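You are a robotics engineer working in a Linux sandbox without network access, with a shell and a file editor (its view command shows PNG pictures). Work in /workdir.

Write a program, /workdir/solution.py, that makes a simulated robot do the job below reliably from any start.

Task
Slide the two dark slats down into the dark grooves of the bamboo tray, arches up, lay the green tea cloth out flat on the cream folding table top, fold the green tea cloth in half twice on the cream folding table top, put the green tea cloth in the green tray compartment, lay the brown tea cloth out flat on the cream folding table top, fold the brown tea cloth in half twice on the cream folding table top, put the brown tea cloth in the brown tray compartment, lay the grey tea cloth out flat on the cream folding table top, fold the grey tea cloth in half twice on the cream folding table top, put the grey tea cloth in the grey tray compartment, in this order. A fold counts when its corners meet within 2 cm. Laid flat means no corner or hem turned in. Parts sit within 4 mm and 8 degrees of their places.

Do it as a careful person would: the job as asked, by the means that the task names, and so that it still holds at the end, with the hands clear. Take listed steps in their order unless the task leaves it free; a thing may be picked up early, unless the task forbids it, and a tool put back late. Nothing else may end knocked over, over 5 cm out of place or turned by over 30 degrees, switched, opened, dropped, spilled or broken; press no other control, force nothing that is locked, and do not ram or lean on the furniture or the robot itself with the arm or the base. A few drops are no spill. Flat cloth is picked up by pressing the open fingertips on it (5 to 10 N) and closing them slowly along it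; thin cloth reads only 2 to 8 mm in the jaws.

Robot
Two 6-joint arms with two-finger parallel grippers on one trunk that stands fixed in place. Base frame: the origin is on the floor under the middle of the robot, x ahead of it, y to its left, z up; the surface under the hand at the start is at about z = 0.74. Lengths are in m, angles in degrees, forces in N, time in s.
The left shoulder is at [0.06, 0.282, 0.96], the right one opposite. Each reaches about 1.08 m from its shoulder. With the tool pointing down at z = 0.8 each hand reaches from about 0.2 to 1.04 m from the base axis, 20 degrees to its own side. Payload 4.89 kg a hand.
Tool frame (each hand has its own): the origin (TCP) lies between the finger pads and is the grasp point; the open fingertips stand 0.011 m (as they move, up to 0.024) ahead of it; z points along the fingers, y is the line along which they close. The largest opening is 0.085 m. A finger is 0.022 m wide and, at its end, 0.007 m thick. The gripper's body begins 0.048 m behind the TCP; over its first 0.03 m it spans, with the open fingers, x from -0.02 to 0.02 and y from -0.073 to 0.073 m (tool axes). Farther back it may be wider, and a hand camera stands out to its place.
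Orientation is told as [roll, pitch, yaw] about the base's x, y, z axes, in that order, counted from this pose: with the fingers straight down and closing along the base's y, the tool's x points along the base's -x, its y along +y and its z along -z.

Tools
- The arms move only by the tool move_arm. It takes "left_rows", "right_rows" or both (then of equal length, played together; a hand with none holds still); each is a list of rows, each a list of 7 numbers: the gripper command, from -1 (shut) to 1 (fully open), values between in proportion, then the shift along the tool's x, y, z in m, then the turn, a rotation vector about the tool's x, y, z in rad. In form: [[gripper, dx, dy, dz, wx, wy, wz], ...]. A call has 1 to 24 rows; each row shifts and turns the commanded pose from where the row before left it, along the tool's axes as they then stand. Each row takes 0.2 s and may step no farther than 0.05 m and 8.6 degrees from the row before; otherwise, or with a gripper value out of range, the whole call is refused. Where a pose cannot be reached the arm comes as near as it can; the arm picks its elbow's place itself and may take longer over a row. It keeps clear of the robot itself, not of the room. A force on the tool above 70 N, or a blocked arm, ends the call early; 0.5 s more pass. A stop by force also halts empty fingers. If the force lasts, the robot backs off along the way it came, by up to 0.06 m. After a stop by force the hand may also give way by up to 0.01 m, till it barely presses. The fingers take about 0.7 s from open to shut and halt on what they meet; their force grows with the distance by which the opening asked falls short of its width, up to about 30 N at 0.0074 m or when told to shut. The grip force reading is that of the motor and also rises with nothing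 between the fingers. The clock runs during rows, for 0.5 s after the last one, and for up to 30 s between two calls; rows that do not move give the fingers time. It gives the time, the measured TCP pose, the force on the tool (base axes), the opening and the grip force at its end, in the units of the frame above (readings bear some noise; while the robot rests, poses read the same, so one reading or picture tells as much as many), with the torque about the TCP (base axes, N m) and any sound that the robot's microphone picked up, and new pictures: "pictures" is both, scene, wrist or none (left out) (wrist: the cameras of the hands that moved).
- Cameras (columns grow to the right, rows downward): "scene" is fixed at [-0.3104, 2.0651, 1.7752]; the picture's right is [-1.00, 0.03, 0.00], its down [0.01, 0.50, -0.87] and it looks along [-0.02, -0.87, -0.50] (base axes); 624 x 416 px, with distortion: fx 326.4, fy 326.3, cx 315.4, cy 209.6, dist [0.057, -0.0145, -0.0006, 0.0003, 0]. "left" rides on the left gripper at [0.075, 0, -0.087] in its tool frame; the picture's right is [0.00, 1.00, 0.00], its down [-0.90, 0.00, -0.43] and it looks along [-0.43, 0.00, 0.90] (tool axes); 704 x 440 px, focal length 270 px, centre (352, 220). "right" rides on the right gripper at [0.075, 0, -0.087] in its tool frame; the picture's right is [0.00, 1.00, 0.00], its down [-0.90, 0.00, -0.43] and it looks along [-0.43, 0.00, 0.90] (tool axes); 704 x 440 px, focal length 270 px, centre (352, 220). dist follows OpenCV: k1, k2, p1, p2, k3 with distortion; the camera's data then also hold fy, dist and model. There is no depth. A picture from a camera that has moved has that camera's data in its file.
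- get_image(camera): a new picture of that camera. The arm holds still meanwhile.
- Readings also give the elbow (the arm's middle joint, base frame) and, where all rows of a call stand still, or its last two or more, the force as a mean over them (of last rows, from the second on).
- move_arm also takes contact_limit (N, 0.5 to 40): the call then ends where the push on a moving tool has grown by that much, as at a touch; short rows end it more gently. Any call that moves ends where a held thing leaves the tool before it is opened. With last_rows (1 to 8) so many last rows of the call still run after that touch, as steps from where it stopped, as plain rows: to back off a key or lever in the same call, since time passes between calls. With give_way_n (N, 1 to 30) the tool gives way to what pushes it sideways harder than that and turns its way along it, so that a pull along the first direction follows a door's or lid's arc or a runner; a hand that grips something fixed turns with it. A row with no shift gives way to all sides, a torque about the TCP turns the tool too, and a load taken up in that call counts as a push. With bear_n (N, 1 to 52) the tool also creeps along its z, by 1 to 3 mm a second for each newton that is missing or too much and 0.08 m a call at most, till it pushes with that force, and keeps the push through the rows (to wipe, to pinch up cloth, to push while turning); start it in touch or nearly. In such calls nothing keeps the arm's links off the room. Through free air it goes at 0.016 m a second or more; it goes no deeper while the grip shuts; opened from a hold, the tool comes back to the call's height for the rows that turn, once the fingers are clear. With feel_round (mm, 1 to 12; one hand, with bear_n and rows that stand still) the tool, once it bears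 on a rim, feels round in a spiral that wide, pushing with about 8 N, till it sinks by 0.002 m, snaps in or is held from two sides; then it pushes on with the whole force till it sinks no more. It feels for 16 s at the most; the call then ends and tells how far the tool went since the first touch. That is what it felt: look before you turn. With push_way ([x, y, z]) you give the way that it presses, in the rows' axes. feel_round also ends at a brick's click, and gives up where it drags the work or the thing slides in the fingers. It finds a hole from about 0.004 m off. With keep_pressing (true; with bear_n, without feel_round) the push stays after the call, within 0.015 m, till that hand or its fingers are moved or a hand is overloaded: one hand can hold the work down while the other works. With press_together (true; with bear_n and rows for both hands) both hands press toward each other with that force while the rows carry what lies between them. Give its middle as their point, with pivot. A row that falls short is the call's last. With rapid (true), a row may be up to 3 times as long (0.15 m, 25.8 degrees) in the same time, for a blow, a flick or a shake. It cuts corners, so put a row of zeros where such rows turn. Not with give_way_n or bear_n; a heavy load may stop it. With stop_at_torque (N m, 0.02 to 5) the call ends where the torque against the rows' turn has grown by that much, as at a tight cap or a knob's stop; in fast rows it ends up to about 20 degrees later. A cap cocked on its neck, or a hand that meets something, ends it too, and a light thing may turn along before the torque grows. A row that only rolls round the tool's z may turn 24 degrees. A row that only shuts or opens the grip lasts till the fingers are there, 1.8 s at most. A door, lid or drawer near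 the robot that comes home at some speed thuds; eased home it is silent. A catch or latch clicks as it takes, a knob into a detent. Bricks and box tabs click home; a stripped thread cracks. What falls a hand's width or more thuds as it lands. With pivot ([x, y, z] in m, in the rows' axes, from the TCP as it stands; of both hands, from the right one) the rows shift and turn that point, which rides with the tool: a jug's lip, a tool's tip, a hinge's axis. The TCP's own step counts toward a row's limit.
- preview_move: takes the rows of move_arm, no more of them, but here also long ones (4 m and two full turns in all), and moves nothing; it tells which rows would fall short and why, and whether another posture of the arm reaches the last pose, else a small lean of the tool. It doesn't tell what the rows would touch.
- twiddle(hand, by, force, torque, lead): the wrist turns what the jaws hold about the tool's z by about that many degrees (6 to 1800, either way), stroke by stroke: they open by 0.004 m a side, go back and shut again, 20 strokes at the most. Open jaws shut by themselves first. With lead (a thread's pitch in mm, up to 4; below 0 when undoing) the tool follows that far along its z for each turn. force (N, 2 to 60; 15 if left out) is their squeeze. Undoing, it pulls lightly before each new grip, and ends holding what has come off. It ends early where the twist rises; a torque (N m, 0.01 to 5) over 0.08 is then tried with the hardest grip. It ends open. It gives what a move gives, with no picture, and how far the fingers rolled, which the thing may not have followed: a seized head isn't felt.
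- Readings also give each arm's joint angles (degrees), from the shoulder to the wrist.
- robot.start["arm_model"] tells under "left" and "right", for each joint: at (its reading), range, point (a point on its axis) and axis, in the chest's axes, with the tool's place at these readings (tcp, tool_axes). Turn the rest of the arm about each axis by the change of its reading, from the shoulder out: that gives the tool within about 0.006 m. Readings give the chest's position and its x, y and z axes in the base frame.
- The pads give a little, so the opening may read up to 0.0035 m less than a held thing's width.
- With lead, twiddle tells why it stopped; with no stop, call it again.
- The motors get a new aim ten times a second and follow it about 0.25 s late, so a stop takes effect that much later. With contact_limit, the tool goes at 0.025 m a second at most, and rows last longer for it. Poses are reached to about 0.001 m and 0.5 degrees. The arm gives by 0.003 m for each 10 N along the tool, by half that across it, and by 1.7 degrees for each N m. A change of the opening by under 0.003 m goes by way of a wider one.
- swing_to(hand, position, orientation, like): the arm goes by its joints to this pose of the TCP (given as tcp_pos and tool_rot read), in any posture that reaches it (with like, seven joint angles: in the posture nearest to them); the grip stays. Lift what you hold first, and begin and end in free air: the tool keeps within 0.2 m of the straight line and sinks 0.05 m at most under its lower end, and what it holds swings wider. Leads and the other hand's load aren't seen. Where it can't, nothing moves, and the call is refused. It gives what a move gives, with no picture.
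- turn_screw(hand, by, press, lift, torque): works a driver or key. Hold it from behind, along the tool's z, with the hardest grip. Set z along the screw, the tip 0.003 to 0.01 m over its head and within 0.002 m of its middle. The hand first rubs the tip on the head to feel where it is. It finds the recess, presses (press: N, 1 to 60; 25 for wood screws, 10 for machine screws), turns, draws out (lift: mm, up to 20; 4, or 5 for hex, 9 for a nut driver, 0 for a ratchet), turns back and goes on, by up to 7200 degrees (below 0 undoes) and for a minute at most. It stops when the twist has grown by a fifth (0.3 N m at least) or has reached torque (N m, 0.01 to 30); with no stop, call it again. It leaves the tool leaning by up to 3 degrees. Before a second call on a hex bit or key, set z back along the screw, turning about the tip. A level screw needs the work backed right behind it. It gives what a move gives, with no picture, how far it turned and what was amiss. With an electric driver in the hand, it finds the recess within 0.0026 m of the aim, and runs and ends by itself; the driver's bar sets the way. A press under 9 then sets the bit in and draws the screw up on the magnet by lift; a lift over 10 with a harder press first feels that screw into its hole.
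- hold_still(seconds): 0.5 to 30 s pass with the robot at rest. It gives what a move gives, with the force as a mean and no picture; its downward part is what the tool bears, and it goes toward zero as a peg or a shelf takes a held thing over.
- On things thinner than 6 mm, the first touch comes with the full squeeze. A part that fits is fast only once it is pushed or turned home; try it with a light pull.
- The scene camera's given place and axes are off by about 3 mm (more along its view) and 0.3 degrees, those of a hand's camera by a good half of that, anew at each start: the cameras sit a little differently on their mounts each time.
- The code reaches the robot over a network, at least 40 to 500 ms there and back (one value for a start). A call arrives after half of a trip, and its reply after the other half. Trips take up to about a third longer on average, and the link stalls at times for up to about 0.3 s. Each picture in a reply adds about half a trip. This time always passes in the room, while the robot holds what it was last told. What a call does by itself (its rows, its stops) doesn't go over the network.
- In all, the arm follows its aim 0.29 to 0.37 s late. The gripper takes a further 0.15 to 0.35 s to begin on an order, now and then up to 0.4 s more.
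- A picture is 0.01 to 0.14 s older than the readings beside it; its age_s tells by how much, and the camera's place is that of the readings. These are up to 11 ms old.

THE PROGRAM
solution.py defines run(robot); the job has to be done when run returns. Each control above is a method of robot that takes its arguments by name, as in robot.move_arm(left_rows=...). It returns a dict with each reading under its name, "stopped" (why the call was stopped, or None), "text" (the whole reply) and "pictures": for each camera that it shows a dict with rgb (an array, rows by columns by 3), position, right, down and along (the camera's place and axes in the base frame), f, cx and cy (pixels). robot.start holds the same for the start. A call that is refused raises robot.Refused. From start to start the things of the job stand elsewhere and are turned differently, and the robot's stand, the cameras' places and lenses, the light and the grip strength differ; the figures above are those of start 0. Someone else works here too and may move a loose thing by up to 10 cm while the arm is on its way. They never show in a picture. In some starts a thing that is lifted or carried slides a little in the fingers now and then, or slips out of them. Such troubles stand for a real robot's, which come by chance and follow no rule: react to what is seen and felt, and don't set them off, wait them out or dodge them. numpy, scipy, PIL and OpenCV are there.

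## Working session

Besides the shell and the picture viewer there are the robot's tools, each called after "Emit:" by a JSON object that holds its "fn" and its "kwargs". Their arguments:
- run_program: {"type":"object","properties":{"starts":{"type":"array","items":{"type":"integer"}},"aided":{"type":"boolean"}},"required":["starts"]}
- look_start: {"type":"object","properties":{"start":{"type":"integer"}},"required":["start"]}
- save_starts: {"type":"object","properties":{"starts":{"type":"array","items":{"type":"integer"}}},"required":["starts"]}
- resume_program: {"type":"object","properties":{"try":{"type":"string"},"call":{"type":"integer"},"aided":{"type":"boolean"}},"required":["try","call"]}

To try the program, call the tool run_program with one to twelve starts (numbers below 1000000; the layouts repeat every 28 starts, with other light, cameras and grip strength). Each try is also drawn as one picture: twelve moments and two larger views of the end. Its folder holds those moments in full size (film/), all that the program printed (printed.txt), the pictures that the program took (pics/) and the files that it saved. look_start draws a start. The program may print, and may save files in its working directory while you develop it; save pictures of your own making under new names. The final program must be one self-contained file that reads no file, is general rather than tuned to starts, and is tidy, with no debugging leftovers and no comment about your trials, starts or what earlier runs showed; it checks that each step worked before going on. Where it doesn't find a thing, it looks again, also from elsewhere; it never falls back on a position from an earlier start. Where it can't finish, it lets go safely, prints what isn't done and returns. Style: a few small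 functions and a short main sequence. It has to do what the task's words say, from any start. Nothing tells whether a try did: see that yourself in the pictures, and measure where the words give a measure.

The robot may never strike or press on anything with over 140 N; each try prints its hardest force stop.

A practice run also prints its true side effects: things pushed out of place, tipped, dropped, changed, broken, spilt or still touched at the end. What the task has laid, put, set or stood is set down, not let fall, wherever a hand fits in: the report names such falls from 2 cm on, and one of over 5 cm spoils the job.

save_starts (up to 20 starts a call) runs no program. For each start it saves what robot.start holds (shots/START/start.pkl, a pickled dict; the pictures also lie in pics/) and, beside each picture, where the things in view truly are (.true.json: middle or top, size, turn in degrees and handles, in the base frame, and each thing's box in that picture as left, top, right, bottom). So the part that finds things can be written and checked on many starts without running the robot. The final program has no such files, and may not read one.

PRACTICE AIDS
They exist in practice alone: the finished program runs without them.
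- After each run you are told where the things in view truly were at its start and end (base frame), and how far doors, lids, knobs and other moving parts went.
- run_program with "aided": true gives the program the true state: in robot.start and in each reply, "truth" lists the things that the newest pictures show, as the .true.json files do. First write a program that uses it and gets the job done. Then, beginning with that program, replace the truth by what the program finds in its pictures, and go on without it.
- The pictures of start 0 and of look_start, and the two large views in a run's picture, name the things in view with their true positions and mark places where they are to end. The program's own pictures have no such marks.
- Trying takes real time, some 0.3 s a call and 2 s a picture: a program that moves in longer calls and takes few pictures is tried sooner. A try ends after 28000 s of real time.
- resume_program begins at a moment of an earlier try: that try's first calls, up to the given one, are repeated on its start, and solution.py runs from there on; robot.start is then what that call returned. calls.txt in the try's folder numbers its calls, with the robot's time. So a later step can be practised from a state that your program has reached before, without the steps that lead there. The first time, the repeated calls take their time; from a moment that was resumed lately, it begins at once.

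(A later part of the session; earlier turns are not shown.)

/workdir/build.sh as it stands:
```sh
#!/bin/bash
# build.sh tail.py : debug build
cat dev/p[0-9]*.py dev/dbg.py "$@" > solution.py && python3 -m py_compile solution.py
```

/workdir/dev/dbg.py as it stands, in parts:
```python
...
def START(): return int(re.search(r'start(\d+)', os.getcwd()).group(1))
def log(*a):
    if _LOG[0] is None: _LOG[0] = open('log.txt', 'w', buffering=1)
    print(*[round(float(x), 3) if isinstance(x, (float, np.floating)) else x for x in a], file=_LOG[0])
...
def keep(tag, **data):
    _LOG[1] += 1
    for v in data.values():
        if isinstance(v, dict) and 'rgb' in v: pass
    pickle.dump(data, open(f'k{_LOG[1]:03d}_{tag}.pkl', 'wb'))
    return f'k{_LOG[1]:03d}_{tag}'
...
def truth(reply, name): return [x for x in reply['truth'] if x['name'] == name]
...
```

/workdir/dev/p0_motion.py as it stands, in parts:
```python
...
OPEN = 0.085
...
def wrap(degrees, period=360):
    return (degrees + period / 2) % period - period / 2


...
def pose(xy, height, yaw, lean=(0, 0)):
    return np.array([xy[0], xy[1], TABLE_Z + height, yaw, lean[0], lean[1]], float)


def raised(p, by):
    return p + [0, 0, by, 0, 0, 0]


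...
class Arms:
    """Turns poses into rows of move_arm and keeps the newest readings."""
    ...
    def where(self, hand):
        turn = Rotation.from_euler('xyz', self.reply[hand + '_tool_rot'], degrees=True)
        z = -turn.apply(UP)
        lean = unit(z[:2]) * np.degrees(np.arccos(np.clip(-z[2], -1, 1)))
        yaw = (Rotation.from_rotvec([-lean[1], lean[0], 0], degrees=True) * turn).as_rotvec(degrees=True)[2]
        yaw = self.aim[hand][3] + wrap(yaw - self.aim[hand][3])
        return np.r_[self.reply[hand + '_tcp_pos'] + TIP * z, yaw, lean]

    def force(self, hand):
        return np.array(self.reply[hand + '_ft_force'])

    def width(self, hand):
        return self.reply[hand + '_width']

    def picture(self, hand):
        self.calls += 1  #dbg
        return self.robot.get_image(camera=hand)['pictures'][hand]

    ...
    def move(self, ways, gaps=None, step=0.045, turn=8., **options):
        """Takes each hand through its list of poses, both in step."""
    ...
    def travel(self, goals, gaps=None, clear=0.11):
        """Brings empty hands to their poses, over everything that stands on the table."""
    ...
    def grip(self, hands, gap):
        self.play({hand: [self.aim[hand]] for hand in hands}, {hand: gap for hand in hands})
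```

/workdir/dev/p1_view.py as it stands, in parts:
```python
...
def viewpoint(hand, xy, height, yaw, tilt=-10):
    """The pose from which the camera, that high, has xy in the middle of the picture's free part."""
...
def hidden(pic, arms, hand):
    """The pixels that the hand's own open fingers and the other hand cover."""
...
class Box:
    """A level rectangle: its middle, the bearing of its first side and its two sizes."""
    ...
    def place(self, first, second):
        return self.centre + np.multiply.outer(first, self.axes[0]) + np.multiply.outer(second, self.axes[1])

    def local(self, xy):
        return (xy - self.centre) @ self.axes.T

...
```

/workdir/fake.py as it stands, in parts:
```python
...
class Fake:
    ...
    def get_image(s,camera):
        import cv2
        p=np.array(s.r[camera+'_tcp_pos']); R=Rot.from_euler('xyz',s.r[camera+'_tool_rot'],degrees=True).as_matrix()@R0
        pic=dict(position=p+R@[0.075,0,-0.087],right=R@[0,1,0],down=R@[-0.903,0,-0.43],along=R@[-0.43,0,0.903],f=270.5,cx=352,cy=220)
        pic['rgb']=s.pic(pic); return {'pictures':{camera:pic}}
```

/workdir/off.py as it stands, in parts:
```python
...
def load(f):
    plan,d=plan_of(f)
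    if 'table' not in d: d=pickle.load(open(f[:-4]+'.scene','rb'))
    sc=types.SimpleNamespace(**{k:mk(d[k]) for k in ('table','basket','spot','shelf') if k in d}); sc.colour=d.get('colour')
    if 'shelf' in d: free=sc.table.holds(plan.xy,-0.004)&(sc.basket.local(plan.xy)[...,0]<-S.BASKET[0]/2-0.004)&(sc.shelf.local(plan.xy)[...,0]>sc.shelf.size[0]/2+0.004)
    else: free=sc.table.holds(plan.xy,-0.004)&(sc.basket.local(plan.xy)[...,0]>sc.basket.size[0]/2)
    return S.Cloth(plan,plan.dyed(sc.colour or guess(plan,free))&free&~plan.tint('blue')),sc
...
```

```bash
cd /workdir; cat dev/p5_fold.py dev/dbg.py dev/e10.py; cat faketest.py
```

```text
# ---------------------------------------------------------------- folding

def is_rectangle(cloth, angle, size):
    """Whether the layers lie on each other so that they fill a rectangle of that size."""
    if cloth.outline is None:
        return False
    box = box_round(cloth.outline, angle)
    log('rect?', box.size, box.angle, cloth.area / box.size.prod())  #dbg
    return np.all(np.abs(box.size - size) < 0.022) and cloth.area > 0.8 * box.size.prod()


def double(arms, scene, goals, way, force):
    """Lifts the cloth by the line between the two poses till both halves hang, and lays it down that way."""
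    if len(pinch(arms, goals, force=force)) == 2:
        ends = {hand: shifted(p, 0.075 * way, 0.002) for hand, p in goals.items()}
        if (arms.move({hand: [raised(p, 0.13)] for hand, p in goals.items()}, step=0.03)
                and not snap(arms)  #dbg
                and lay(arms, {hand: lay_path(end, way, 0.11) for hand, end in ends.items()})):
            let_go(arms, ends)
            return True
    put_down(arms, scene)
    return False


def fold_first(arms, scene, cloth):
    """Doubles the flat cloth between the middles of its left and right hems."""
    corners = cloth.corners(scene.spot.angle)[1]
    hems = {'right': cloth.arc(corners[0], corners[3]), 'left': cloth.arc(corners[1], corners[2])}
    middles = {hand: hem[np.argmin(np.abs(np.linalg.norm(hem - hem[0], axis=1) - np.linalg.norm(hem - hem[-1], axis=1)))]
               for hand, hem in hems.items()}
    along = unit(middles['left'] - middles['right'])
    goals = edge_poses(scene, {'right': middles['right'] + 0.014 * along, 'left': middles['left'] - 0.014 * along})
    if goals: draw(cloth.plan.name, cloth, list(goals.values()))  #dbg
    return goals and double(arms, scene, goals, heading(bearing(along) + 90), 7)


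def fold_second(arms, scene, cloth):
    """Doubles the strip across its middle, with the hands leaning apart."""
    box = box_round(cloth.outline, scene.spot.angle)
    row = box.place(0, np.arange(-0.1, 0.1, 0.001))
    row = row[cloth.plan.at(cloth.depth, row) > 0.016]
    goals = {'right': tilted(row[0], box.angle + 90, LEANS[0]), 'left': tilted(row[-1], box.angle - 90, LEANS[1])}
    draw(cloth.plan.name, cloth, list(goals.values())); log('room', room_between(goals, PINCH), [reaches(h, p) for h, p in goals.items()])  #dbg
    return double(arms, scene, goals, -box.axes[0], 10)


def take_folded(arms, scene, cloth):
    """Pinches the folded cloth up by the middle of its last fold, with one finger beside it on the table."""
    box = box_round(cloth.outline, scene.spot.angle)
    row = box.place(np.arange(-0.1, 0.1, 0.001), 0)
    edge = row[cloth.plan.at(cloth.depth, row) > 0.0005][0]
    goal = pose(edge + (PINCH / 2 - 0.0045) * box.axes[0], 0.003, box.angle - 90, 4 * box.axes[0])
    draw(cloth.plan.name, cloth, [goal])  #dbg
    arms.travel({'left': scene.park['left']})
    return pinch(arms, {'right': goal}) and arms.move({'right': [raised(goal, 0.19)]}, step=0.03)


def put_in_tray(arms, scene):
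    way = -scene.tray.axes[0]
    path = lay_path(pose(scene.compartments[scene.colour] + 0.042 * way, 0.011, scene.tray.angle - 90), way, 0.1)
    arms.move({'right': [raised(path[0], 0.065)]})
    lay(arms, {'right': path})
    let_go(arms, ['right'], 0.022)
import os, re, sys, time, pickle
np.set_printoptions(precision=3, suppress=True, linewidth=200)
_LOG = [None, 0]
def START(): return int(re.search(r'start(\d+)', os.getcwd()).group(1))
def log(*a):
    if _LOG[0] is None: _LOG[0] = open('log.txt', 'w', buffering=1)
    print(*[round(float(x), 3) if isinstance(x, (float, np.floating)) else x for x in a], file=_LOG[0])
def log_call(s, paths, rows, t0, s0):
    s.calls += 1
    m = f"  #{s.calls} t{s.reply['time_s']:.0f} n{len(list(rows.values())[0])} {s.reply['time_s']-s0:.1f}/{time.time()-t0:.0f}s"
    for h in paths:
        w = s.where(h); e = np.round((w[:3] - s.aim[h][:3]) * 1000).astype(int)
        m += f" {h[0].upper()} {w[0]:.3f} {w[1]:.3f} h{w[2]-TABLE_Z:.3f} y{w[3]:.0f} l{np.hypot(*w[4:]):.0f}" + (f" e{e}" if abs(e).max() > 2 else '') + f" w{s.width(h)*1000:.1f}"
        if np.linalg.norm(s.force(h)) > 2: m += f" F{s.force(h)}"
    n = len(next(iter(paths.values())))
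    room = min(room_between({h: paths[h][k] if h in paths else s.aim[h] for h in SHOULDER}, 0.04) for k in range(n))
    if room < 0.0: m += f' ROOM {room:.3f}'
    if s.reply['stopped']: m += ' STOP ' + s.reply['stopped'][11:100]
    log(m)
def keep(tag, **data):
    _LOG[1] += 1
    for v in data.values():
        if isinstance(v, dict) and 'rgb' in v: pass
    pickle.dump(data, open(f'k{_LOG[1]:03d}_{tag}.pkl', 'wb'))
    return f'k{_LOG[1]:03d}_{tag}'
def draw(name, cloth, marks=(), corners=()):
    pl = cloth.plan; im = pl.rgb * (205 / np.percentile(pl.rgb[pl.seen], 88)); im[~pl.seen] *= 0.6
    im = np.ascontiguousarray(np.clip(im, 0, 255).astype(np.uint8)[..., ::-1])
    P = lambda xy: tuple(int(v) for v in np.round((np.array(xy)[:2] - pl.origin) / pl.cell))
    if cloth.outline is not None:
        for p in cloth.outline[::4]: im[P(p)[1], P(p)[0]] = (0, 255, 255)
    for c in corners:
        col = (0, 0, 255) if c.score > 0.45 else (255, 0, 0)
        cv2.putText(im, f'{min(c.score,.99):.2f}'[1:], P(c.xy + 0.022 * unit(c.xy - cloth.outline.mean(0)) + [-0.014, 0.005]), 0, 0.55, col, 2)
    for m in marks:
        if len(m) == 6:
            c = m[:2] - 0.011 * unit(m[4:]) * min(1, np.hypot(*m[4:]) / 10)
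            for sg in (1, -1): q = c + sg * (PINCH / 2 + 0.0035) * heading(m[3] + 90); cv2.line(im, P(q - 0.011 * heading(m[3])), P(q + 0.011 * heading(m[3])), (255, 0, 255), 2)
        else: cv2.circle(im, P(m), 4, (255, 0, 255), 2)
    cv2.imwrite(name + '.jpg', im)
def truth(reply, name): return [x for x in reply['truth'] if x['name'] == name]
STYLE = 1
def next_style():
    global STYLE
    STYLE = (STYLE + 1) % 3
EASY = 1e9
SHAKE = None
SNAP = True
def snap(arms):
    if SNAP:
        for h in SHOULDER: arms.picture(h)
CAP = 1e9
class Cap(Exception): pass
def check_time(arms):
    if arms.reply['time_s'] > CAP: raise Cap()


class Scene:
    def __init__(s, st):
        t = truth(st, 'cream folding table top')[0]; s.table = Box(t['top'], 45, t['size'])
        t = truth(st, 'bamboo tray')[0]; s.tray = Box(t['centre'], 45 + wrap(t['yaw'] - 45, 90), (0.182, 0.502))
        s.heaps = {c: np.array(truth(st, c + ' tea cloth')[0]['centre'][:2]) for c in ('green', 'brown', 'grey')}
        s.compartments = {c: np.array(truth(st, c + ' tray compartment')[0]['top'][:2]) for c in s.heaps}

LEANS = (0, 18); FACE = 0; EDGE = True; ALONG = (0.13, 0.13)

def run(robot):
    global CAP, EASY, FACE, STYLE, ALONG, EDGE
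    A = Arms(robot); sc = Scene(robot.start); st = START()
    n = ORDER.index(st); CAP = 330; EASY = 250
    FACE = 180 * (n % 2); STYLE = (2, 0)[n // 2 % 2]
    log('FACE', FACE, 'STYLE', STYLE, time.ctime())
    plan_work(sc)
    A.travel({'right': sc.park['right']})
    gone = set()
    try:
        find_basket(A, sc, sc.heaps['brown']); slide_basket(A, sc, sc.near, 1, 0.1)
        for k in range(3):
            sc.colour = colour = ('green', 'brown', 'grey')[(n // 4 + k) % 3]
            ALONG = [0.13 if 'green' in g else 0.055 for g in (gone, gone | {colour})]; gone.add(colour)
            check_time(A); laid = fetch(A, sc)
            while True:
                check_time(A)
                c = flatten(A, sc, laid); laid = []
                if c is None: return
                log('FLAT', A.reply['time_s'])
                if not fold_first(A, sc, c): continue
                c = look_at_cloth(A, sc, sc.spot.place(0, 0.02), 0.36)
                if not is_rectangle(c, 45, (0.245, 0.1225)) and c.area > 0.6 * SIDE ** 2: continue
                log('HALF', A.reply['time_s'])
                if not fold_second(A, sc, c): continue
                c = look_at_cloth(A, sc, sc.spot.place(-0.02, 0.02), 0.28)
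                if is_rectangle(c, 45, (0.1225, 0.1225)) or c.area < 0.4 * SIDE ** 2: break
            log('QUARTER', A.reply['time_s'])
            if take_folded(A, sc, c): A.picture('right'); put_in_tray(A, sc)
            look(A, 'right', sc.compartments[colour], 0.26, 45, 0.15, 0.012); log('PLACED', A.reply['time_s'])
    except (Cap, Trouble) as e:
        log('END', repr(e))
    log(time.ctime())
ORDER = [0, 3, 5, 7, 8, 10, 11, 13, 14, 18, 21, 26]
import sys; sys.path.insert(0,'/workdir')
import fake, solution as S, numpy as np, cv2, os, re
st=int(re.search(r'start(\d+)',os.getcwd()).group(1))
R=fake.Fake(st); T=R.start['truth']; sc0=S.Scene(R.start)
a=S.bearing(sc0.heaps['green']-sc0.heaps['grey'])-90
W={'basket':S.Box(sc0.heaps['brown'],a,S.BASKET),'cloth':None,'sc':None,'n':0}
h=.1225
SH={'kite':[(-.045,-.21),(-.1,-.11),(.045,.12),(.07,-.16)],'tri':[(-h,-h),(-h,h),(h,-h)],'near':[(-h,-h),(-h,h),(.07,h),(h,.07),(h,-h)],'flat':[(-h,-h),(-h,h),(h,h),(h,-h)],
    'half':[(-h,-.04),(-h,.08),(h,.08),(h,-.04)],'quarter':[(-.08,-.04),(-.08,.08),(.04,.08),(.04,-.04)]}
def pic(p):
    im=np.full((440,704,3),160,np.uint8)
    q=lambda B,pts,z:[S.project(p,np.array([[*B.place(*x),z] for x in pts])).astype(np.int32)]
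    B=W['basket']; cv2.fillPoly(im,q(B,[(-.0775,-.26),(-.0775,.26),(.0775,.26),(.0775,-.26)],.775),(62,85,112))
    for v,c in((.17,(42,62,48)),(0,(72,49,41)),(-.17,(74,78,87))): cv2.fillPoly(im,q(B,[(-.06,v-.06),(-.06,v+.06),(.06,v+.06),(.06,v-.06)],.76),c)
    if W['cloth']:
        B=W['sc'].spot; m=cv2.fillPoly(np.zeros((440,704),np.uint8),q(B,SH[W['cloth']],.742),1); c=np.zeros_like(im); c[:]={'green':(42,62,48),'brown':(72,49,41),'grey':(74,78,87)}[W['sc'].colour]
        for v in np.linspace(-.104,.104,5): cv2.fillPoly(c,q(B,[(-.125,v-.002),(-.125,v+.002),(.125,v+.002),(.125,v-.002)],.742),(150,150,150))
        im[m>0]=c[m>0]
    return im
R.pic=pic
def after(name,f):
    g=getattr(S,name)
    def w(*a,**k):
        r=g(*a,**k); W['sc']=a[1]; f(*a); return r
    setattr(S,name,w)
g0=S.find_basket
def fb(A,sc,xy):
    if hasattr(sc,'basket'): W['basket']=sc.basket
    return g0(A,sc,xy)
S.find_basket=fb
after('fetch',lambda *a:W.update(cloth='kite'))
after('lift_by_one',lambda *a:W.update(cloth='kite'))
after('lift_by_two',lambda *a:W.update(cloth={'kite':'tri','tri':'near','near':'flat','flat':'flat'}[W['cloth']]))
after('fold_first',lambda *a:W.update(cloth='half')); after('fold_second',lambda *a:W.update(cloth='quarter'))
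after('put_in_tray',lambda *a:W.update(cloth=None))
S.run(R)
```

```bash
cd /workdir; cat off.py; ls shots/0 shots/0/pics; python3 - <<'E'
import json
for s in (0,3):
  for t in json.load(open(f'shots/{s}/pics/000_right.true.json')) if True else []:
    print(t)
E
```

```text
"""offline helpers"""
import sys,glob,pickle,types,numpy as np,cv2,time,os
sys.path.insert(0,'/workdir')
import solution as S
def mk(d): return S.Box(d['centre'],d['angle'],d['size'])
def plan_of(f):
    d=pickle.load(open(f,'rb')); pic=d['pic']; cov=np.unpackbits(d['cov']).reshape(pic['rgb'].shape[:2])
    p=S.Plan(pic,cov,*d.get('args',(d.get('xy'),0.3))); p.name='/tmp/o/x'; return p,d
def load(f):
    plan,d=plan_of(f)
    if 'table' not in d: d=pickle.load(open(f[:-4]+'.scene','rb'))
    sc=types.SimpleNamespace(**{k:mk(d[k]) for k in ('table','basket','spot','shelf') if k in d}); sc.colour=d.get('colour')
    if 'shelf' in d: free=sc.table.holds(plan.xy,-0.004)&(sc.basket.local(plan.xy)[...,0]<-S.BASKET[0]/2-0.004)&(sc.shelf.local(plan.xy)[...,0]>sc.shelf.size[0]/2+0.004)
    else: free=sc.table.holds(plan.xy,-0.004)&(sc.basket.local(plan.xy)[...,0]>sc.basket.size[0]/2)
    return S.Cloth(plan,plan.dyed(sc.colour or guess(plan,free))&free&~plan.tint('blue')),sc
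def guess(plan,free):
    m=S.blob((plan.dark>0.55)&free&plan.seen,3,3); h=np.median(plan.hue[m],0)
    return min(('green','brown','grey'),key=lambda c:np.linalg.norm(h-S.TINTS[c]))
def montage(w=250,cols=8,crop=None,out='/workdir/v/a.jpg'):
    from PIL import Image,ImageDraw
    fs=sorted(glob.glob('/tmp/o/*.jpg')); W=Image.new('RGB',(cols*w,(len(fs)+cols-1)//cols*w))
    for i,f in enumerate(fs):
        im=Image.open(f); im=(im.crop(crop) if crop else im).resize((w,w),Image.LANCZOS); ImageDraw.Draw(im).text((2,2),f[7:-4],fill=(255,255,0)); W.paste(im,(i%cols*w,i//cols*w))
    W.save(out,quality=88)
def fresh(): os.makedirs('/tmp/o',exist_ok=True); os.system('rm -f /tmp/o/*')
shots/0:
pics
start.pkl

shots/0/pics:
000_left.json
000_left.png
000_left.true.json
000_right.json
000_right.png
000_right.true.json
000_scene.json
000_scene.png
000_scene.true.json
time_s
things
time_s
things
```

View /workdir/start0/pics/000_right.png

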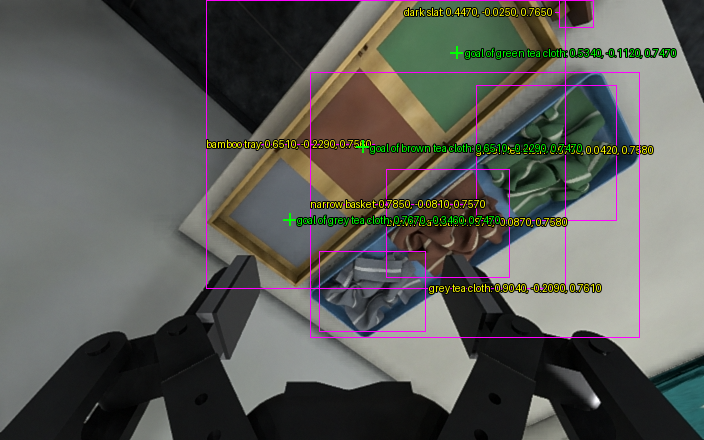

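```bash
cd /workdir; python3 - <<'E'
import json,numpy as np
for t in json.load(open('shots/0/pics/000_scene.true.json'))['things']: print(t)
r=2**-.5
for s in range(28):
    T=json.load(open(f'shots/{s}/pics/000_scene.true.json'))['things']
    g=lambda n:[t for t in T if t['name']==n]
    uv=lambda c:((c[0]+c[1])*r,(c[1]-c[0])*r)
    tr=g('bamboo tray')[0]; tb=g('cream folding table top')[0]
    print(s,'tray %.3f %.3f %.1f'%(*uv(tr['centre']),tr['yaw']),'tab U0 %.3f front %.3f'%(uv(tb['top'])[0]-tb['size'][0]/2,uv(tb['top'])[1]+tb['size'][1]/2),'slats',[('%.3f %.3f z%.3f y%.1f'%(*uv(t['centre']),t['centre'][2],t['yaw'])) for t in g('dark slat')],'bask %.3f %.3f %.0f'%(*uv(g('narrow basket')[0]['centre']),g('narrow basket')[0]['yaw']), sorted({t['name'] for t in T if not any(k in t['name'] for k in('slat','tea','tray','basket','table top'))}))
E
ls runs | head -30 | tr '\n' ' '; ls v
```

```text
{'name': 'bamboo tray', 'centre': [0.651, -0.229, 0.756], 'size': [0.182, 0.502, 0.032], 'yaw': -135.0, 'tilt': 0, 'foot_top_z': [0.74, 0.772], 'box': [151, 162, 207, 192]}
{'name': 'dark slat', 'centre': [0.419, 0.003, 0.765], 'size': [0.168, 0.005, 0.042], 'yaw': -135.0, 'tilt': 0, 'foot_top_z': [0.744, 0.786], 'box': [190, 183, 213, 195]}
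{'name': 'dark slat', 'centre': [0.447, -0.025, 0.765], 'size': [0.168, 0.005, 0.042], 'yaw': -135.0, 'tilt': 0, 'foot_top_z': [0.744, 0.786], 'box': [187, 182, 210, 193]}
{'name': 'green tea cloth', 'centre': [0.67, 0.042, 0.758], 'corners': [[0.671, -0.066, 0.749], [0.773, 0.038, 0.745], [0.674, 0.147, 0.745], [0.569, 0.05, 0.754]], 'top_z': 0.789, 'box': [149, 184, 175, 198]}
{'name': 'cream folding table top', 'top': [0.992, 0.152, 0.74], 'size': [1.259, 0.69], 'yaw': -135.0}
{'name': 'green tray compartment', 'top': [0.534, -0.112, 0.747], 'size': [0.16, 0.16], 'yaw': -135.0}
{'name': 'brown tea cloth', 'centre': [0.787, -0.087, 0.758], 'corners': [[0.786, -0.188, 0.756], [0.892, -0.089, 0.745], [0.789, 0.023, 0.745], [0.674, -0.069, 0.745]], 'top_z': 0.784, 'box': [139, 177, 165, 192]}
{'name': 'brown tray compartment', 'top': [0.651, -0.229, 0.747], 'size': [0.16, 0.16], 'yaw': -135.0}
{'name': 'grey tea cloth', 'centre': [0.904, -0.209, 0.761], 'corners': [[0.908, -0.305, 0.753], [1.002, -0.222, 0.745], [0.909, -0.107, 0.745], [0.832, -0.165, 0.747]], 'top_z': 0.79, 'box': [130, 169, 154, 184]}
{'name': 'grey tray compartment', 'top': [0.767, -0.346, 0.747], 'size': [0.16, 0.16], 'yaw': -135.0}
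{'name': 'narrow basket', 'centre': [0.785, -0.081, 0.757], 'size': [0.155, 0.52, 0.035], 'yaw': -137.0, 'tilt': 0, 'foot_top_z': [0.74, 0.775], 'box': [127, 169, 179, 202]}
0 tray 0.298 -0.622 -135.0 tab U0 0.179 front -0.249 slats ['0.298 -0.294 z0.765 y-135.0', '0.298 -0.334 z0.765 y-135.0'] bask 0.498 -0.612 -137 []
1 tray 0.286 -0.530 -134.0 tab U0 0.180 front -0.149 slats ['0.303 -0.172 z0.761 y-137.0', '0.298 -0.234 z0.765 y-135.0'] bask 0.549 -0.530 -126 []
2 tray 0.283 -0.577 -135.0 tab U0 0.180 front -0.199 slats ['0.298 -0.244 z0.765 y-135.0', '0.298 -0.284 z0.765 y-135.0'] bask 0.504 -0.600 -127 []
003_start0 004_start0 004_start15 004_start6 005_start0 006_start0 006_start1 006_start10 006_start11 006_start2 006_start3 006_start4 006_start5 006_start6 006_start7 006_start8 006_start9 007_start0 007_start1 007_start10 007_start11 007_start2 007_start3 007_start4 007_start5 007_start6 007_start7 007_start8 007_start9 008_start0 a.jpg
a.png
b.jpg
b.png
scenes.png
sheet0.png
sheet14.png
sheet21.png
sheet7.png
sheetb.pngTraceback (most recent call last):
  File "<stdin>", line 9, in <module>
IndexError: list index out of range
```

```bash
cd /workdir; python3 - <<'E'
import json,numpy as np
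r=2**-.5
for s in range(28):
    T=[];
    for c in ('scene','right','left'):
        for t in json.load(open(f'shots/{s}/pics/000_{c}.true.json'))['things']:
            k={a:b for a,b in t.items() if a!='box'}
            if k not in T: T.append(k)
    g=lambda n:[t for t in T if t['name']==n]
    uv=lambda c:((c[0]+c[1])*r,(c[1]-c[0])*r)
    tr=g('bamboo tray')[0]; tb=g('cream folding table top')
    print(s,'tray %.3f %.3f %.0f'%(*uv(tr['centre']),tr['yaw']),tb and 'U0 %.3f front %.3f'%(uv(tb[0]['top'])[0]-tb[0]['size'][0]/2,uv(tb[0]['top'])[1]+tb[0]['size'][1]/2),[('%.3f %.3f z%.3f y%.0f'%(*uv(t['centre']),t['centre'][2],t['yaw'])) for t in g('dark slat')],'bask %.3f %.3f %.0f'%(*uv(g('narrow basket')[0]['centre']),g('narrow basket')[0]['yaw']), sorted({t['name'] for t in T if not any(k in t['name'] for k in('slat','tea','tray','basket','table top'))}))
E
python3 - <<'E'
from PIL import Image
W=Image.new('RGB',(352*5,220*6))
for s in range(28):
    W.paste(Image.open(f'/workdir/shots/{s}/pics/000_right.png').resize((352,220),Image.LANCZOS),(s%5*352,s//5*220))
W.save('/workdir/v/a.jpg',quality=85)
E
```

```text
0 tray 0.298 -0.622 -135 U0 0.179 front -0.249 ['0.298 -0.294 z0.765 y-135', '0.298 -0.334 z0.765 y-135'] bask 0.498 -0.612 -137 []
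1 tray 0.286 -0.530 -134 U0 0.180 front -0.149 ['0.303 -0.172 z0.761 y-137', '0.298 -0.234 z0.765 y-135'] bask 0.549 -0.530 -126 []
2 tray 0.283 -0.577 -135 U0 0.180 front -0.199 ['0.298 -0.244 z0.765 y-135', '0.298 -0.284 z0.765 y-135'] bask 0.504 -0.600 -127 []Traceback (most recent call last):
  File "<stdin>", line 12, in <module>
IndexError: list index out of range
```

View /workdir/v/a.jpg

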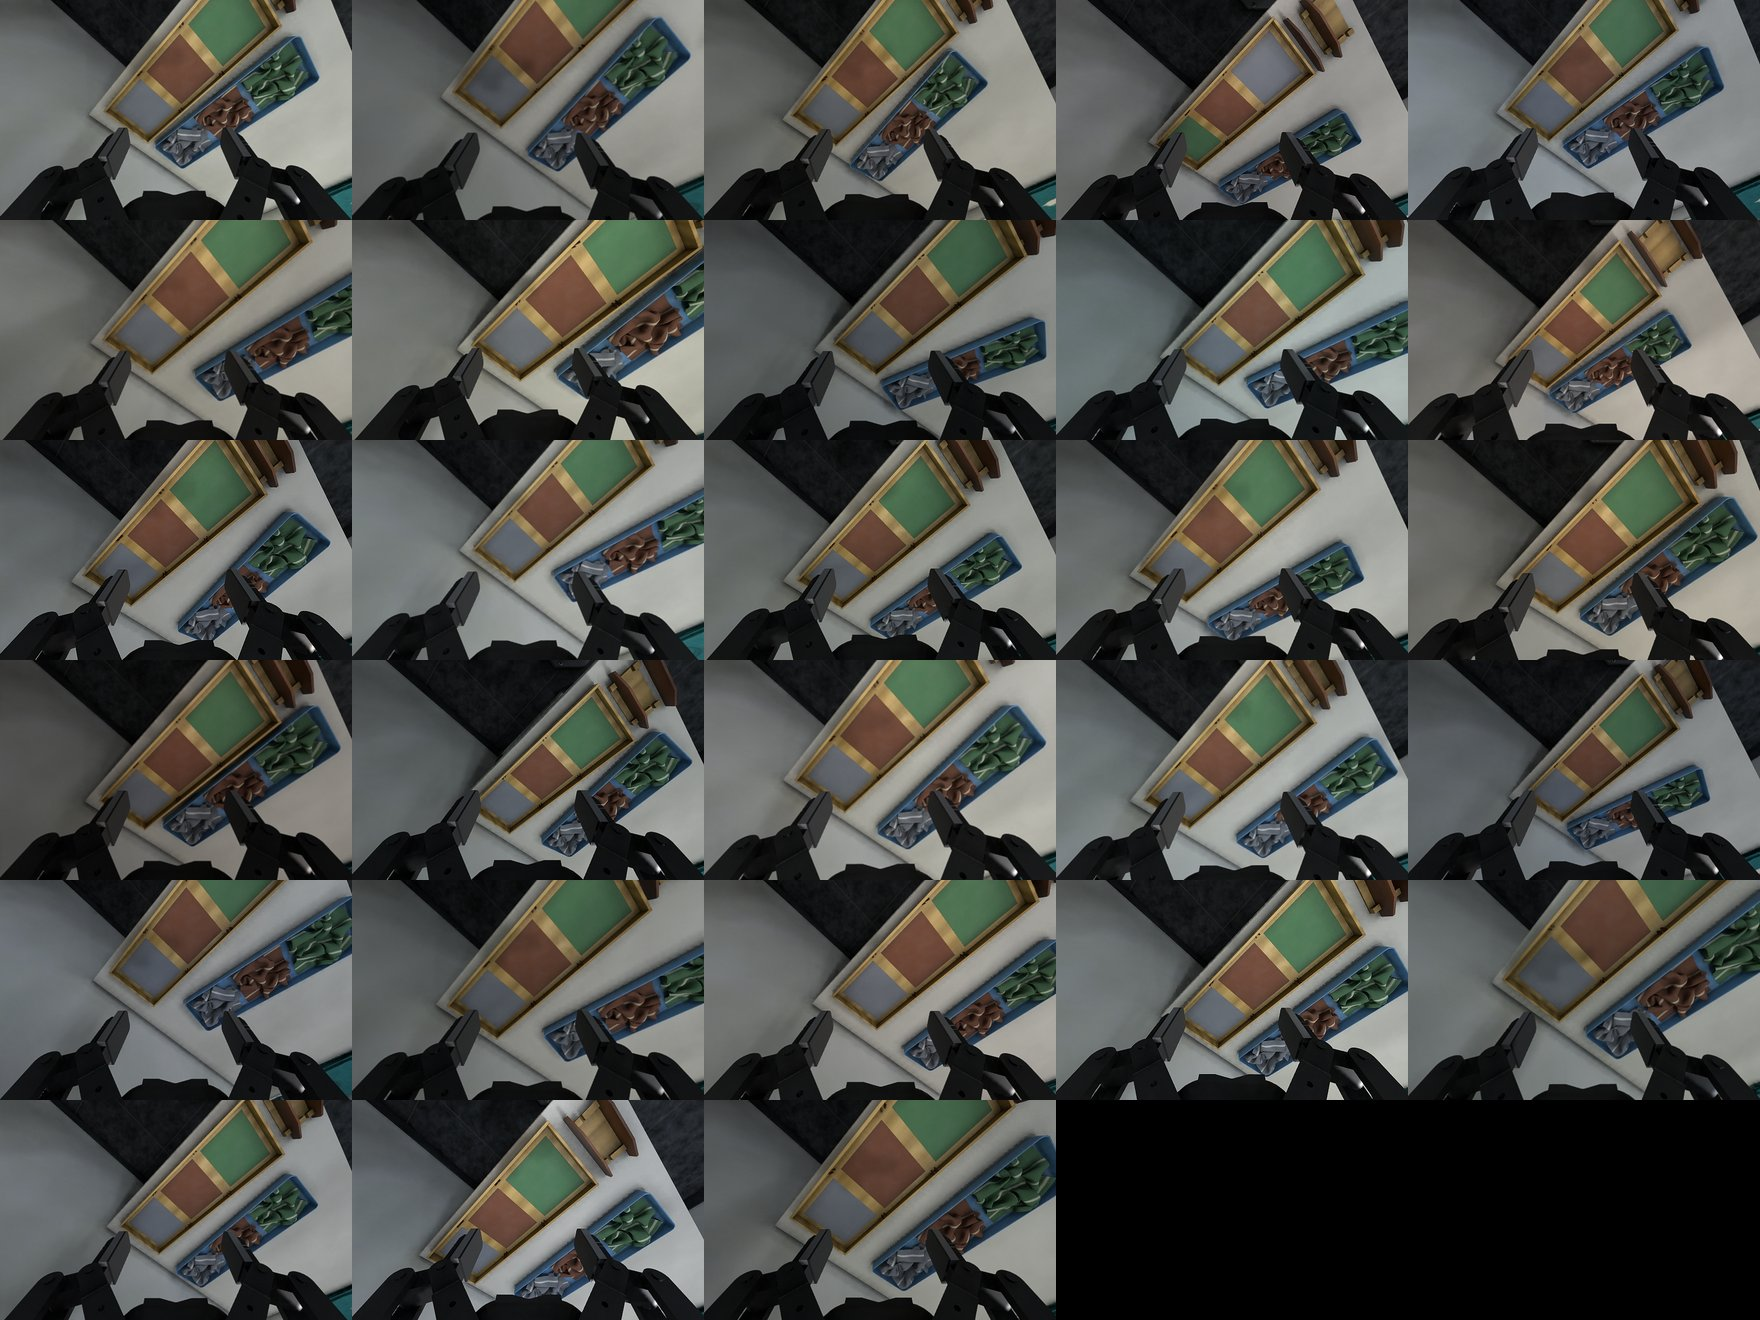

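```bash
cd /workdir; ls runs/003_start0 runs/003_start0/pics runs/004_start0 runs/004_start0/pics runs/005_start0/pics 2>/dev/null | tr '\n' ' '; cat dev/e2.py; cat brief.py; cat fake.py | head -60
```

```text
runs/003_start0: calls.txt film film.png pics printed.txt solution.py  runs/003_start0/pics: 000_left.json 000_left.png 000_right.json 000_right.png 000_scene.json 000_scene.png 003_right.json 003_right.png 006_right.json 006_right.png 008_right.json 008_right.png 011_right.json 011_right.png 013_right.json 013_right.png 015_right.json 015_right.png 018_right.json 018_right.png 024_left.json 024_left.png 024_scene.json 024_scene.png 026_right.json 026_right.png 026_scene.json 026_scene.png 032_left.json 032_left.png 032_scene.json 032_scene.png  runs/004_start0: calls.txt film film.png pics printed.txt solution.py  runs/004_start0/pics: 000_left.json 000_left.png 000_right.json 000_right.png 000_scene.json 000_scene.png 005_left.json 005_left.png 006_left.json 006_left.png 006_right.json 006_right.png 009_right.json 009_right.png 011_right.json 011_right.png 013_right.json 013_right.png 019_left.json 019_left.png  runs/005_start0/pics: 000_left.json 000_left.png 000_right.json 000_right.png 000_scene.json 000_scene.png def run(robot):
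    print('wall', time.ctime())
    b = Bot(robot); st = START()
    g = things(robot.start, 'green tea cloth')[0]; c = np.array(g['centre'])
    bk = things(robot.start, 'narrow basket')[0]; yaw = bk['yaw'] + 180; bu, bv = dirv(yaw), dirv(yaw + 90)
    def corner(su, sv):
        p = np.array(max(g['corners'], key=lambda p: np.array(p) @ (su * bu + sv * bv))); p[2] = 0.745
        return p - su * bu * 0.018 - sv * bv * 0.015
    front = toUV(np.array(things(robot.start, 'cream folding table top')[0]['top']))[1] + 0.345
    if st == 0:
        b.go('right', [0.45, -0.25, 1.0])
        b.pinch('left', corner(1, -1), tool(yaw))
        b.go('left', b.cmd['left'][0] + UP * 0.05, pictures='wrist')
        H = np.array([0.7, 0.15, 1.22])
        b.go2((H, tool(45), *b.lookpose(H - UP * 0.2, 0.35, 45, 50)), pictures='wrist')
        for y in (0, -45, -90):
            b.go('left', H, tool(y)); b.img('right')
        b.go('left', UV(0.85, -0.55, 1.1), tool(0, 15))
        b.go('left', UV(0.65, -0.28, 0.78), tool(0, 0), step=0.03)
        b.go('left', g=0)
        b.look('left', UV(0.76, -0.42), 0.35, 0, -10)
    else:
        b.go('left', [0.65, 0.35, 1.05])
        b.pinch('right', corner(-1, 1), tool(yaw, 10))
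        b.go('right', b.cmd['right'][0] + UP * 0.01 - bu * 0.01, tool(yaw, 30), pictures='wrist')
        b.pinch('left', corner(1, -1 if st == 15 else 1), tool(yaw - 180 if False else yaw, -20))
        b.go('left', b.cmd['left'][0] + UP * 0.02, pictures='wrist')
        m = np.array([0.65, 0.1, 1.1]); d = dirv(45)
        b.go2((b.cmd['left'][0] + UP * 0.1, None, b.cmd['right'][0] + UP * 0.1, None), (m + d * 0.11, tool(45, -10), m - d * 0.11, tool(45, 10)), pictures='both')
        for D in (np.arange(0.30, 0.42, 0.015) if st == 15 else np.arange(0.23, 0.31, 0.01)):
            b.go2((m + d * D / 2, None, m - d * D / 2, None))
            t = (b.F('right') - b.F('left')) @ d / 2; print('D', D, 't', t)
            if t > 2.0 or b.last['stopped']: break
        b.img('left'); b.img('right'); b.img('scene')
        D -= 0.01; U = 0.62
        b.go2((UV(U + D, -0.5, 1.03), tool(10, 20), UV(U, -0.5, 1.03), tool(45, 20)))
        b.go2((UV(U + D, -0.28, 0.775), tool(45, 0), UV(U, -0.28, 0.775), tool(45, 10)), step=0.025, pictures='both')
        b.go2((None, None, None, None), grips={'left': 0, 'right': 0})
        b.go2((b.cmd['left'][0] + UP * 0.1, None, b.cmd['right'][0] + UP * 0.1, None), (*b.lookpose(UV(0.76, -0.42), 0.35, 0, -10), np.array([0.5, -0.15, 1.0]), None), pictures='wrist')
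    print('wall', time.ctime())
import sys,re
run=sys.argv[1]
for s in sys.argv[2:]:
    out=[]
    for l in open(f'runs/{run}_start{s}/log.txt'):
        l=l.strip()
        if not l or l[0]=='#' or l.startswith(('flat?','basket','heap','sense','Mon','Tue')): continue
        m=re.match(r'k(\d+)_left area (.*)',l)
        if m: out.append(f'|k{int(m[1])} {float(m[2]):.2f}'); continue
        if l.startswith('pair'):
            t=re.findall(r'\(([\d.]+), (\d+)\)',l); out.append('P'+'/'.join(f'{float(a):.1f}' for a,b in t)+('+' if l.endswith(' 1.0') else '-')); continue
        if l.startswith('pinch'):
            out.append(('r' if l[6]!='0' else '')+'w'+'/'.join(re.findall(r': ([-\d.]+)',l))); continue
        if l.startswith('span'): out.append('s'+l[5:]); continue
        out.append(l)
    print('==',s,' '.join(out))
"""kinematic stand-in for the robot: checks row limits and code paths offline"""
import pickle,json,sys,os,numpy as np
from scipy.spatial.transform import Rotation as Rot
R0=np.diag([-1.,1,-1])
class Fake:
    class Refused(Exception): pass
    def __init__(s,st,pic=None):
        s.start=pickle.load(open(f'/workdir/shots/{st}/start.pkl','rb')); s.r=dict(s.start); s.pic=pic
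        T={}
        for c in ['scene','left','right']:
            for x in json.load(open(f'/workdir/shots/{st}/pics/000_{c}.true.json'))['things']: T[(x['name'],tuple(x.get('centre',x.get('top'))))]=x
        s.start['truth']=list(T.values())
    def move_arm(s,**k):
        r=dict(s.r)
        for h in('left','right'):
            rows=k.get(h+'_rows')
            if not rows: continue
            assert len(rows)<=24
            p=np.array(r[h+'_tcp_pos']); R=Rot.from_euler('xyz',r[h+'_tool_rot'],degrees=True).as_matrix()@R0
            f=3 if k.get('rapid') else 1
            for w in rows:
                assert np.linalg.norm(w[1:4])<=0.05*f and np.degrees(np.linalg.norm(w[4:]))<=8.6*f and abs(w[0])<=1,w
                p=p+R@w[1:4]; R=R@Rot.from_rotvec(w[4:]).as_matrix()
            r[h+'_tcp_pos']=list(p); r[h+'_tool_rot']=list(Rot.from_matrix(R@R0).as_euler('xyz',degrees=True)); r[h+'_width']=max(0.002,(w[0]+1)*0.0425)
            n=len(rows)
        r['time_s']+=0.2*n+0.9; r['stopped']=None; s.r=r; return r
    def get_image(s,camera):
        import cv2
        p=np.array(s.r[camera+'_tcp_pos']); R=Rot.from_euler('xyz',s.r[camera+'_tool_rot'],degrees=True).as_matrix()@R0
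        pic=dict(position=p+R@[0.075,0,-0.087],right=R@[0,1,0],down=R@[-0.903,0,-0.43],along=R@[-0.43,0,0.903],f=270.5,cx=352,cy=220)
        pic['rgb']=s.pic(pic); return {'pictures':{camera:pic}}
```

```bash
cd /workdir; python3 - <<'E'
from PIL import Image
W=Image.new('RGB',(704*2,440*2))
for i,k in enumerate(['003','006','008','013']):
    W.paste(Image.open(f'/workdir/runs/003_start0/pics/{k}_right.png'),(i%2*704,i//2*440))
W.save('/workdir/v/a.jpg',quality=90)
E
cat dev/e1.py
```

```text
def run(robot):
    import os
    print(os.getcwd(), __file__ if '__file__' in globals() else None)
    print(type(robot.start.get('truth')), str(robot.start.get('truth'))[:300])
    b = Bot(robot)
    b.go('left', [0.6, 0.5, 1.05])
    b.look('right', [0.433, -0.011, 0.76], 0.22, 45)
    print(b.last['text'])
    b.look('right', [0.433, -0.011, 0.76], 0.22, -45, 0)
    b.look('right', [0.59, -0.17, 0.76], 0.22, -45)
    b.look('right', [0.59, -0.17, 0.76], 0.22, 45, 0)
    b.look('right', [0.67, 0.042, 0.76], 0.22, 0)
    b.look('right', [0.787, -0.087, 0.76], 0.22, 0)
    b.look('right', [0.904, -0.209, 0.76], 0.22, 0, 0)
    b.go('right', [0.6, -0.3, 1.05], rpy(0, 0, 0))
    b.go('left', [0.67, 0.042, 0.9], rpy(0, 0, 0))
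    b.go('left', [0.67, 0.042, 0.775], g=0.3)
    b.go('left', g=-1)
    b.go('left', [0.67, 0.042, 1.1], pictures='both')
    b.go('left', [0.7, 0.2, 1.1])
    b.go('right', [0.55, -0.1, 0.95], lean(45, 60, 60), pictures='both')
    print(b.last['truth'])
    b.go('left', [0.88, 0.33, 1.1])
    b.go('left', [0.88, 0.33, 0.97])
    b.go('left', [0.75, 0.25, 0.76], step=0.02)
    b.go('left', g=1)
    b.go('left', [0.8, 0.3, 1.05], pictures='both')
    print(b.last['truth'])
```

View /workdir/v/a.jpg

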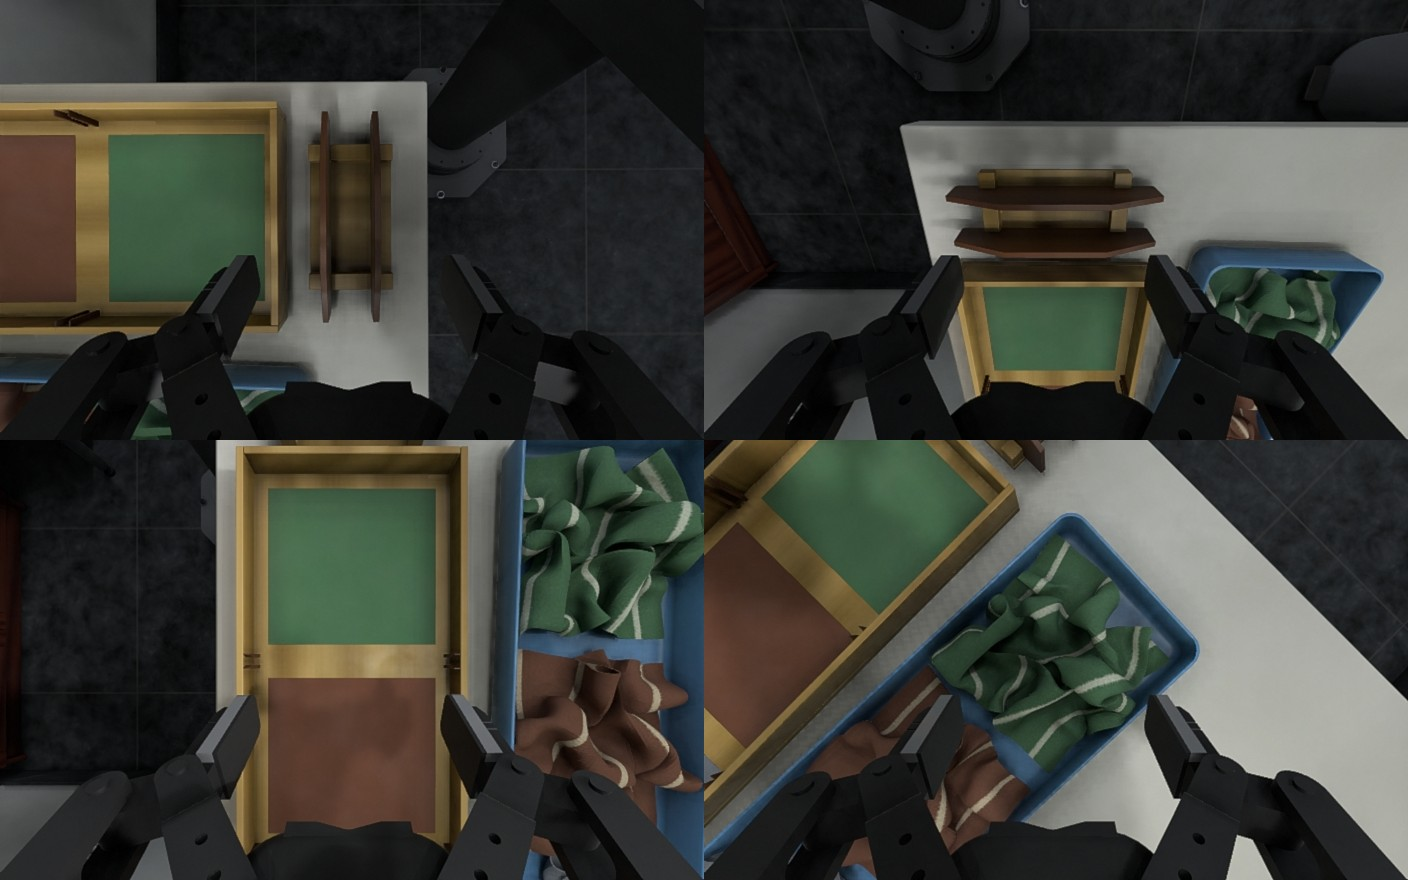

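```bash
cd /workdir; cat > dev/e11.py <<'E'

def run(robot):
    A = Arms(robot); st = START()
    def true(name):
        A.reply = dict(A.reply); r = robot.get_image(camera='scene'); return truth(r, name)
    t = truth(robot.start, 'bamboo tray')[0]; tray = Box(t['centre'], 45 + wrap(t['yaw'] - 45, 90), (0.182, 0.502))
    T = {}
    def shot(tag, hand, xy, h, yaw):
        A.travel({hand: viewpoint(hand, xy, h, yaw)}, {hand: OPEN})
        r = robot.get_image(camera=hand); pic = r['pictures'][hand]
        keep(tag, pic=pic, cov=np.packbits(hidden(pic, A, hand)), xy=xy, truth=r['truth'])
        return r
    shot('edge', 'left', tray.place(0.35, 0.2), 0.46, -135)
    A.travel({'left': pose(tray.place(0.5, 0.3), 0.25, -135)})
    shot('tray', 'right', tray.place(0, 0.06), 0.42, 45)
    r = shot('rack', 'right', tray.place(0, 0.31), 0.3, 45)
    for v in (-0.0825, 0.0825):
        slats = sorted([s for s in truth(r, 'dark slat') if tray.local(np.array(s['centre'][:2]))[1] > 0.2], key=lambda s: tray.local(np.array(s['centre'][:2]))[1])
        s = slats[0]; log('slat', s)
        shot('groove', 'right', tray.place(0, v), 0.26, 45)
        shot('slat', 'right', np.array(s['centre'][:2]), 0.26, 45)
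        g = pose(s['centre'], 0.027, 45 + wrap(s['yaw'] - 45, 90))
        A.travel({'right': g}, {'right': 0.022})
        A.move({'right': [raised(g, 0.03), g]}, step=0.03)
        A.grip(['right'], 0)
        log('grasp', A.width('right'))
        A.move({'right': [raised(g, 0.02)]}, step=0.01)
        A.move({'right': [raised(g, 0.06)]}, step=0.025)
        keep('held', pic=A.picture('right'))
        e = pose(tray.place(0, v), 0.027 + 0.747 - s['foot_top_z'][0], tray.angle)
        A.move({'right': [raised(e, 0.06), raised(e, 0.032)]}, step=0.035, rest=2)
        log('over', (A.where('right') - e), A.reply['right_ft_torque'])
        keep('over', pic=A.picture('right'))
        A.move({'right': [raised(e, -0.008)]}, step=0.002, contact_limit=3)
        log('down', (A.where('right') - e), A.force('right'), A.reply['right_ft_torque'], A.reply['stopped'])
        keep('down', pic=A.picture('right'))
        A.grip(['right'], 0.02)
        r = shot('seated', 'right', tray.place(0, 0.1), 0.36, 45)
        for s in truth(r, 'dark slat'): log('  now', tray.local(np.array(s['centre'][:2])), s['foot_top_z'], s['yaw'], s['tilt'])
    log('tray', truth(r, 'bamboo tray')[0]['centre'], t['centre'], A.reply['time_s'])
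E
./build.sh dev/e11.py
```

```text
(no output)
```

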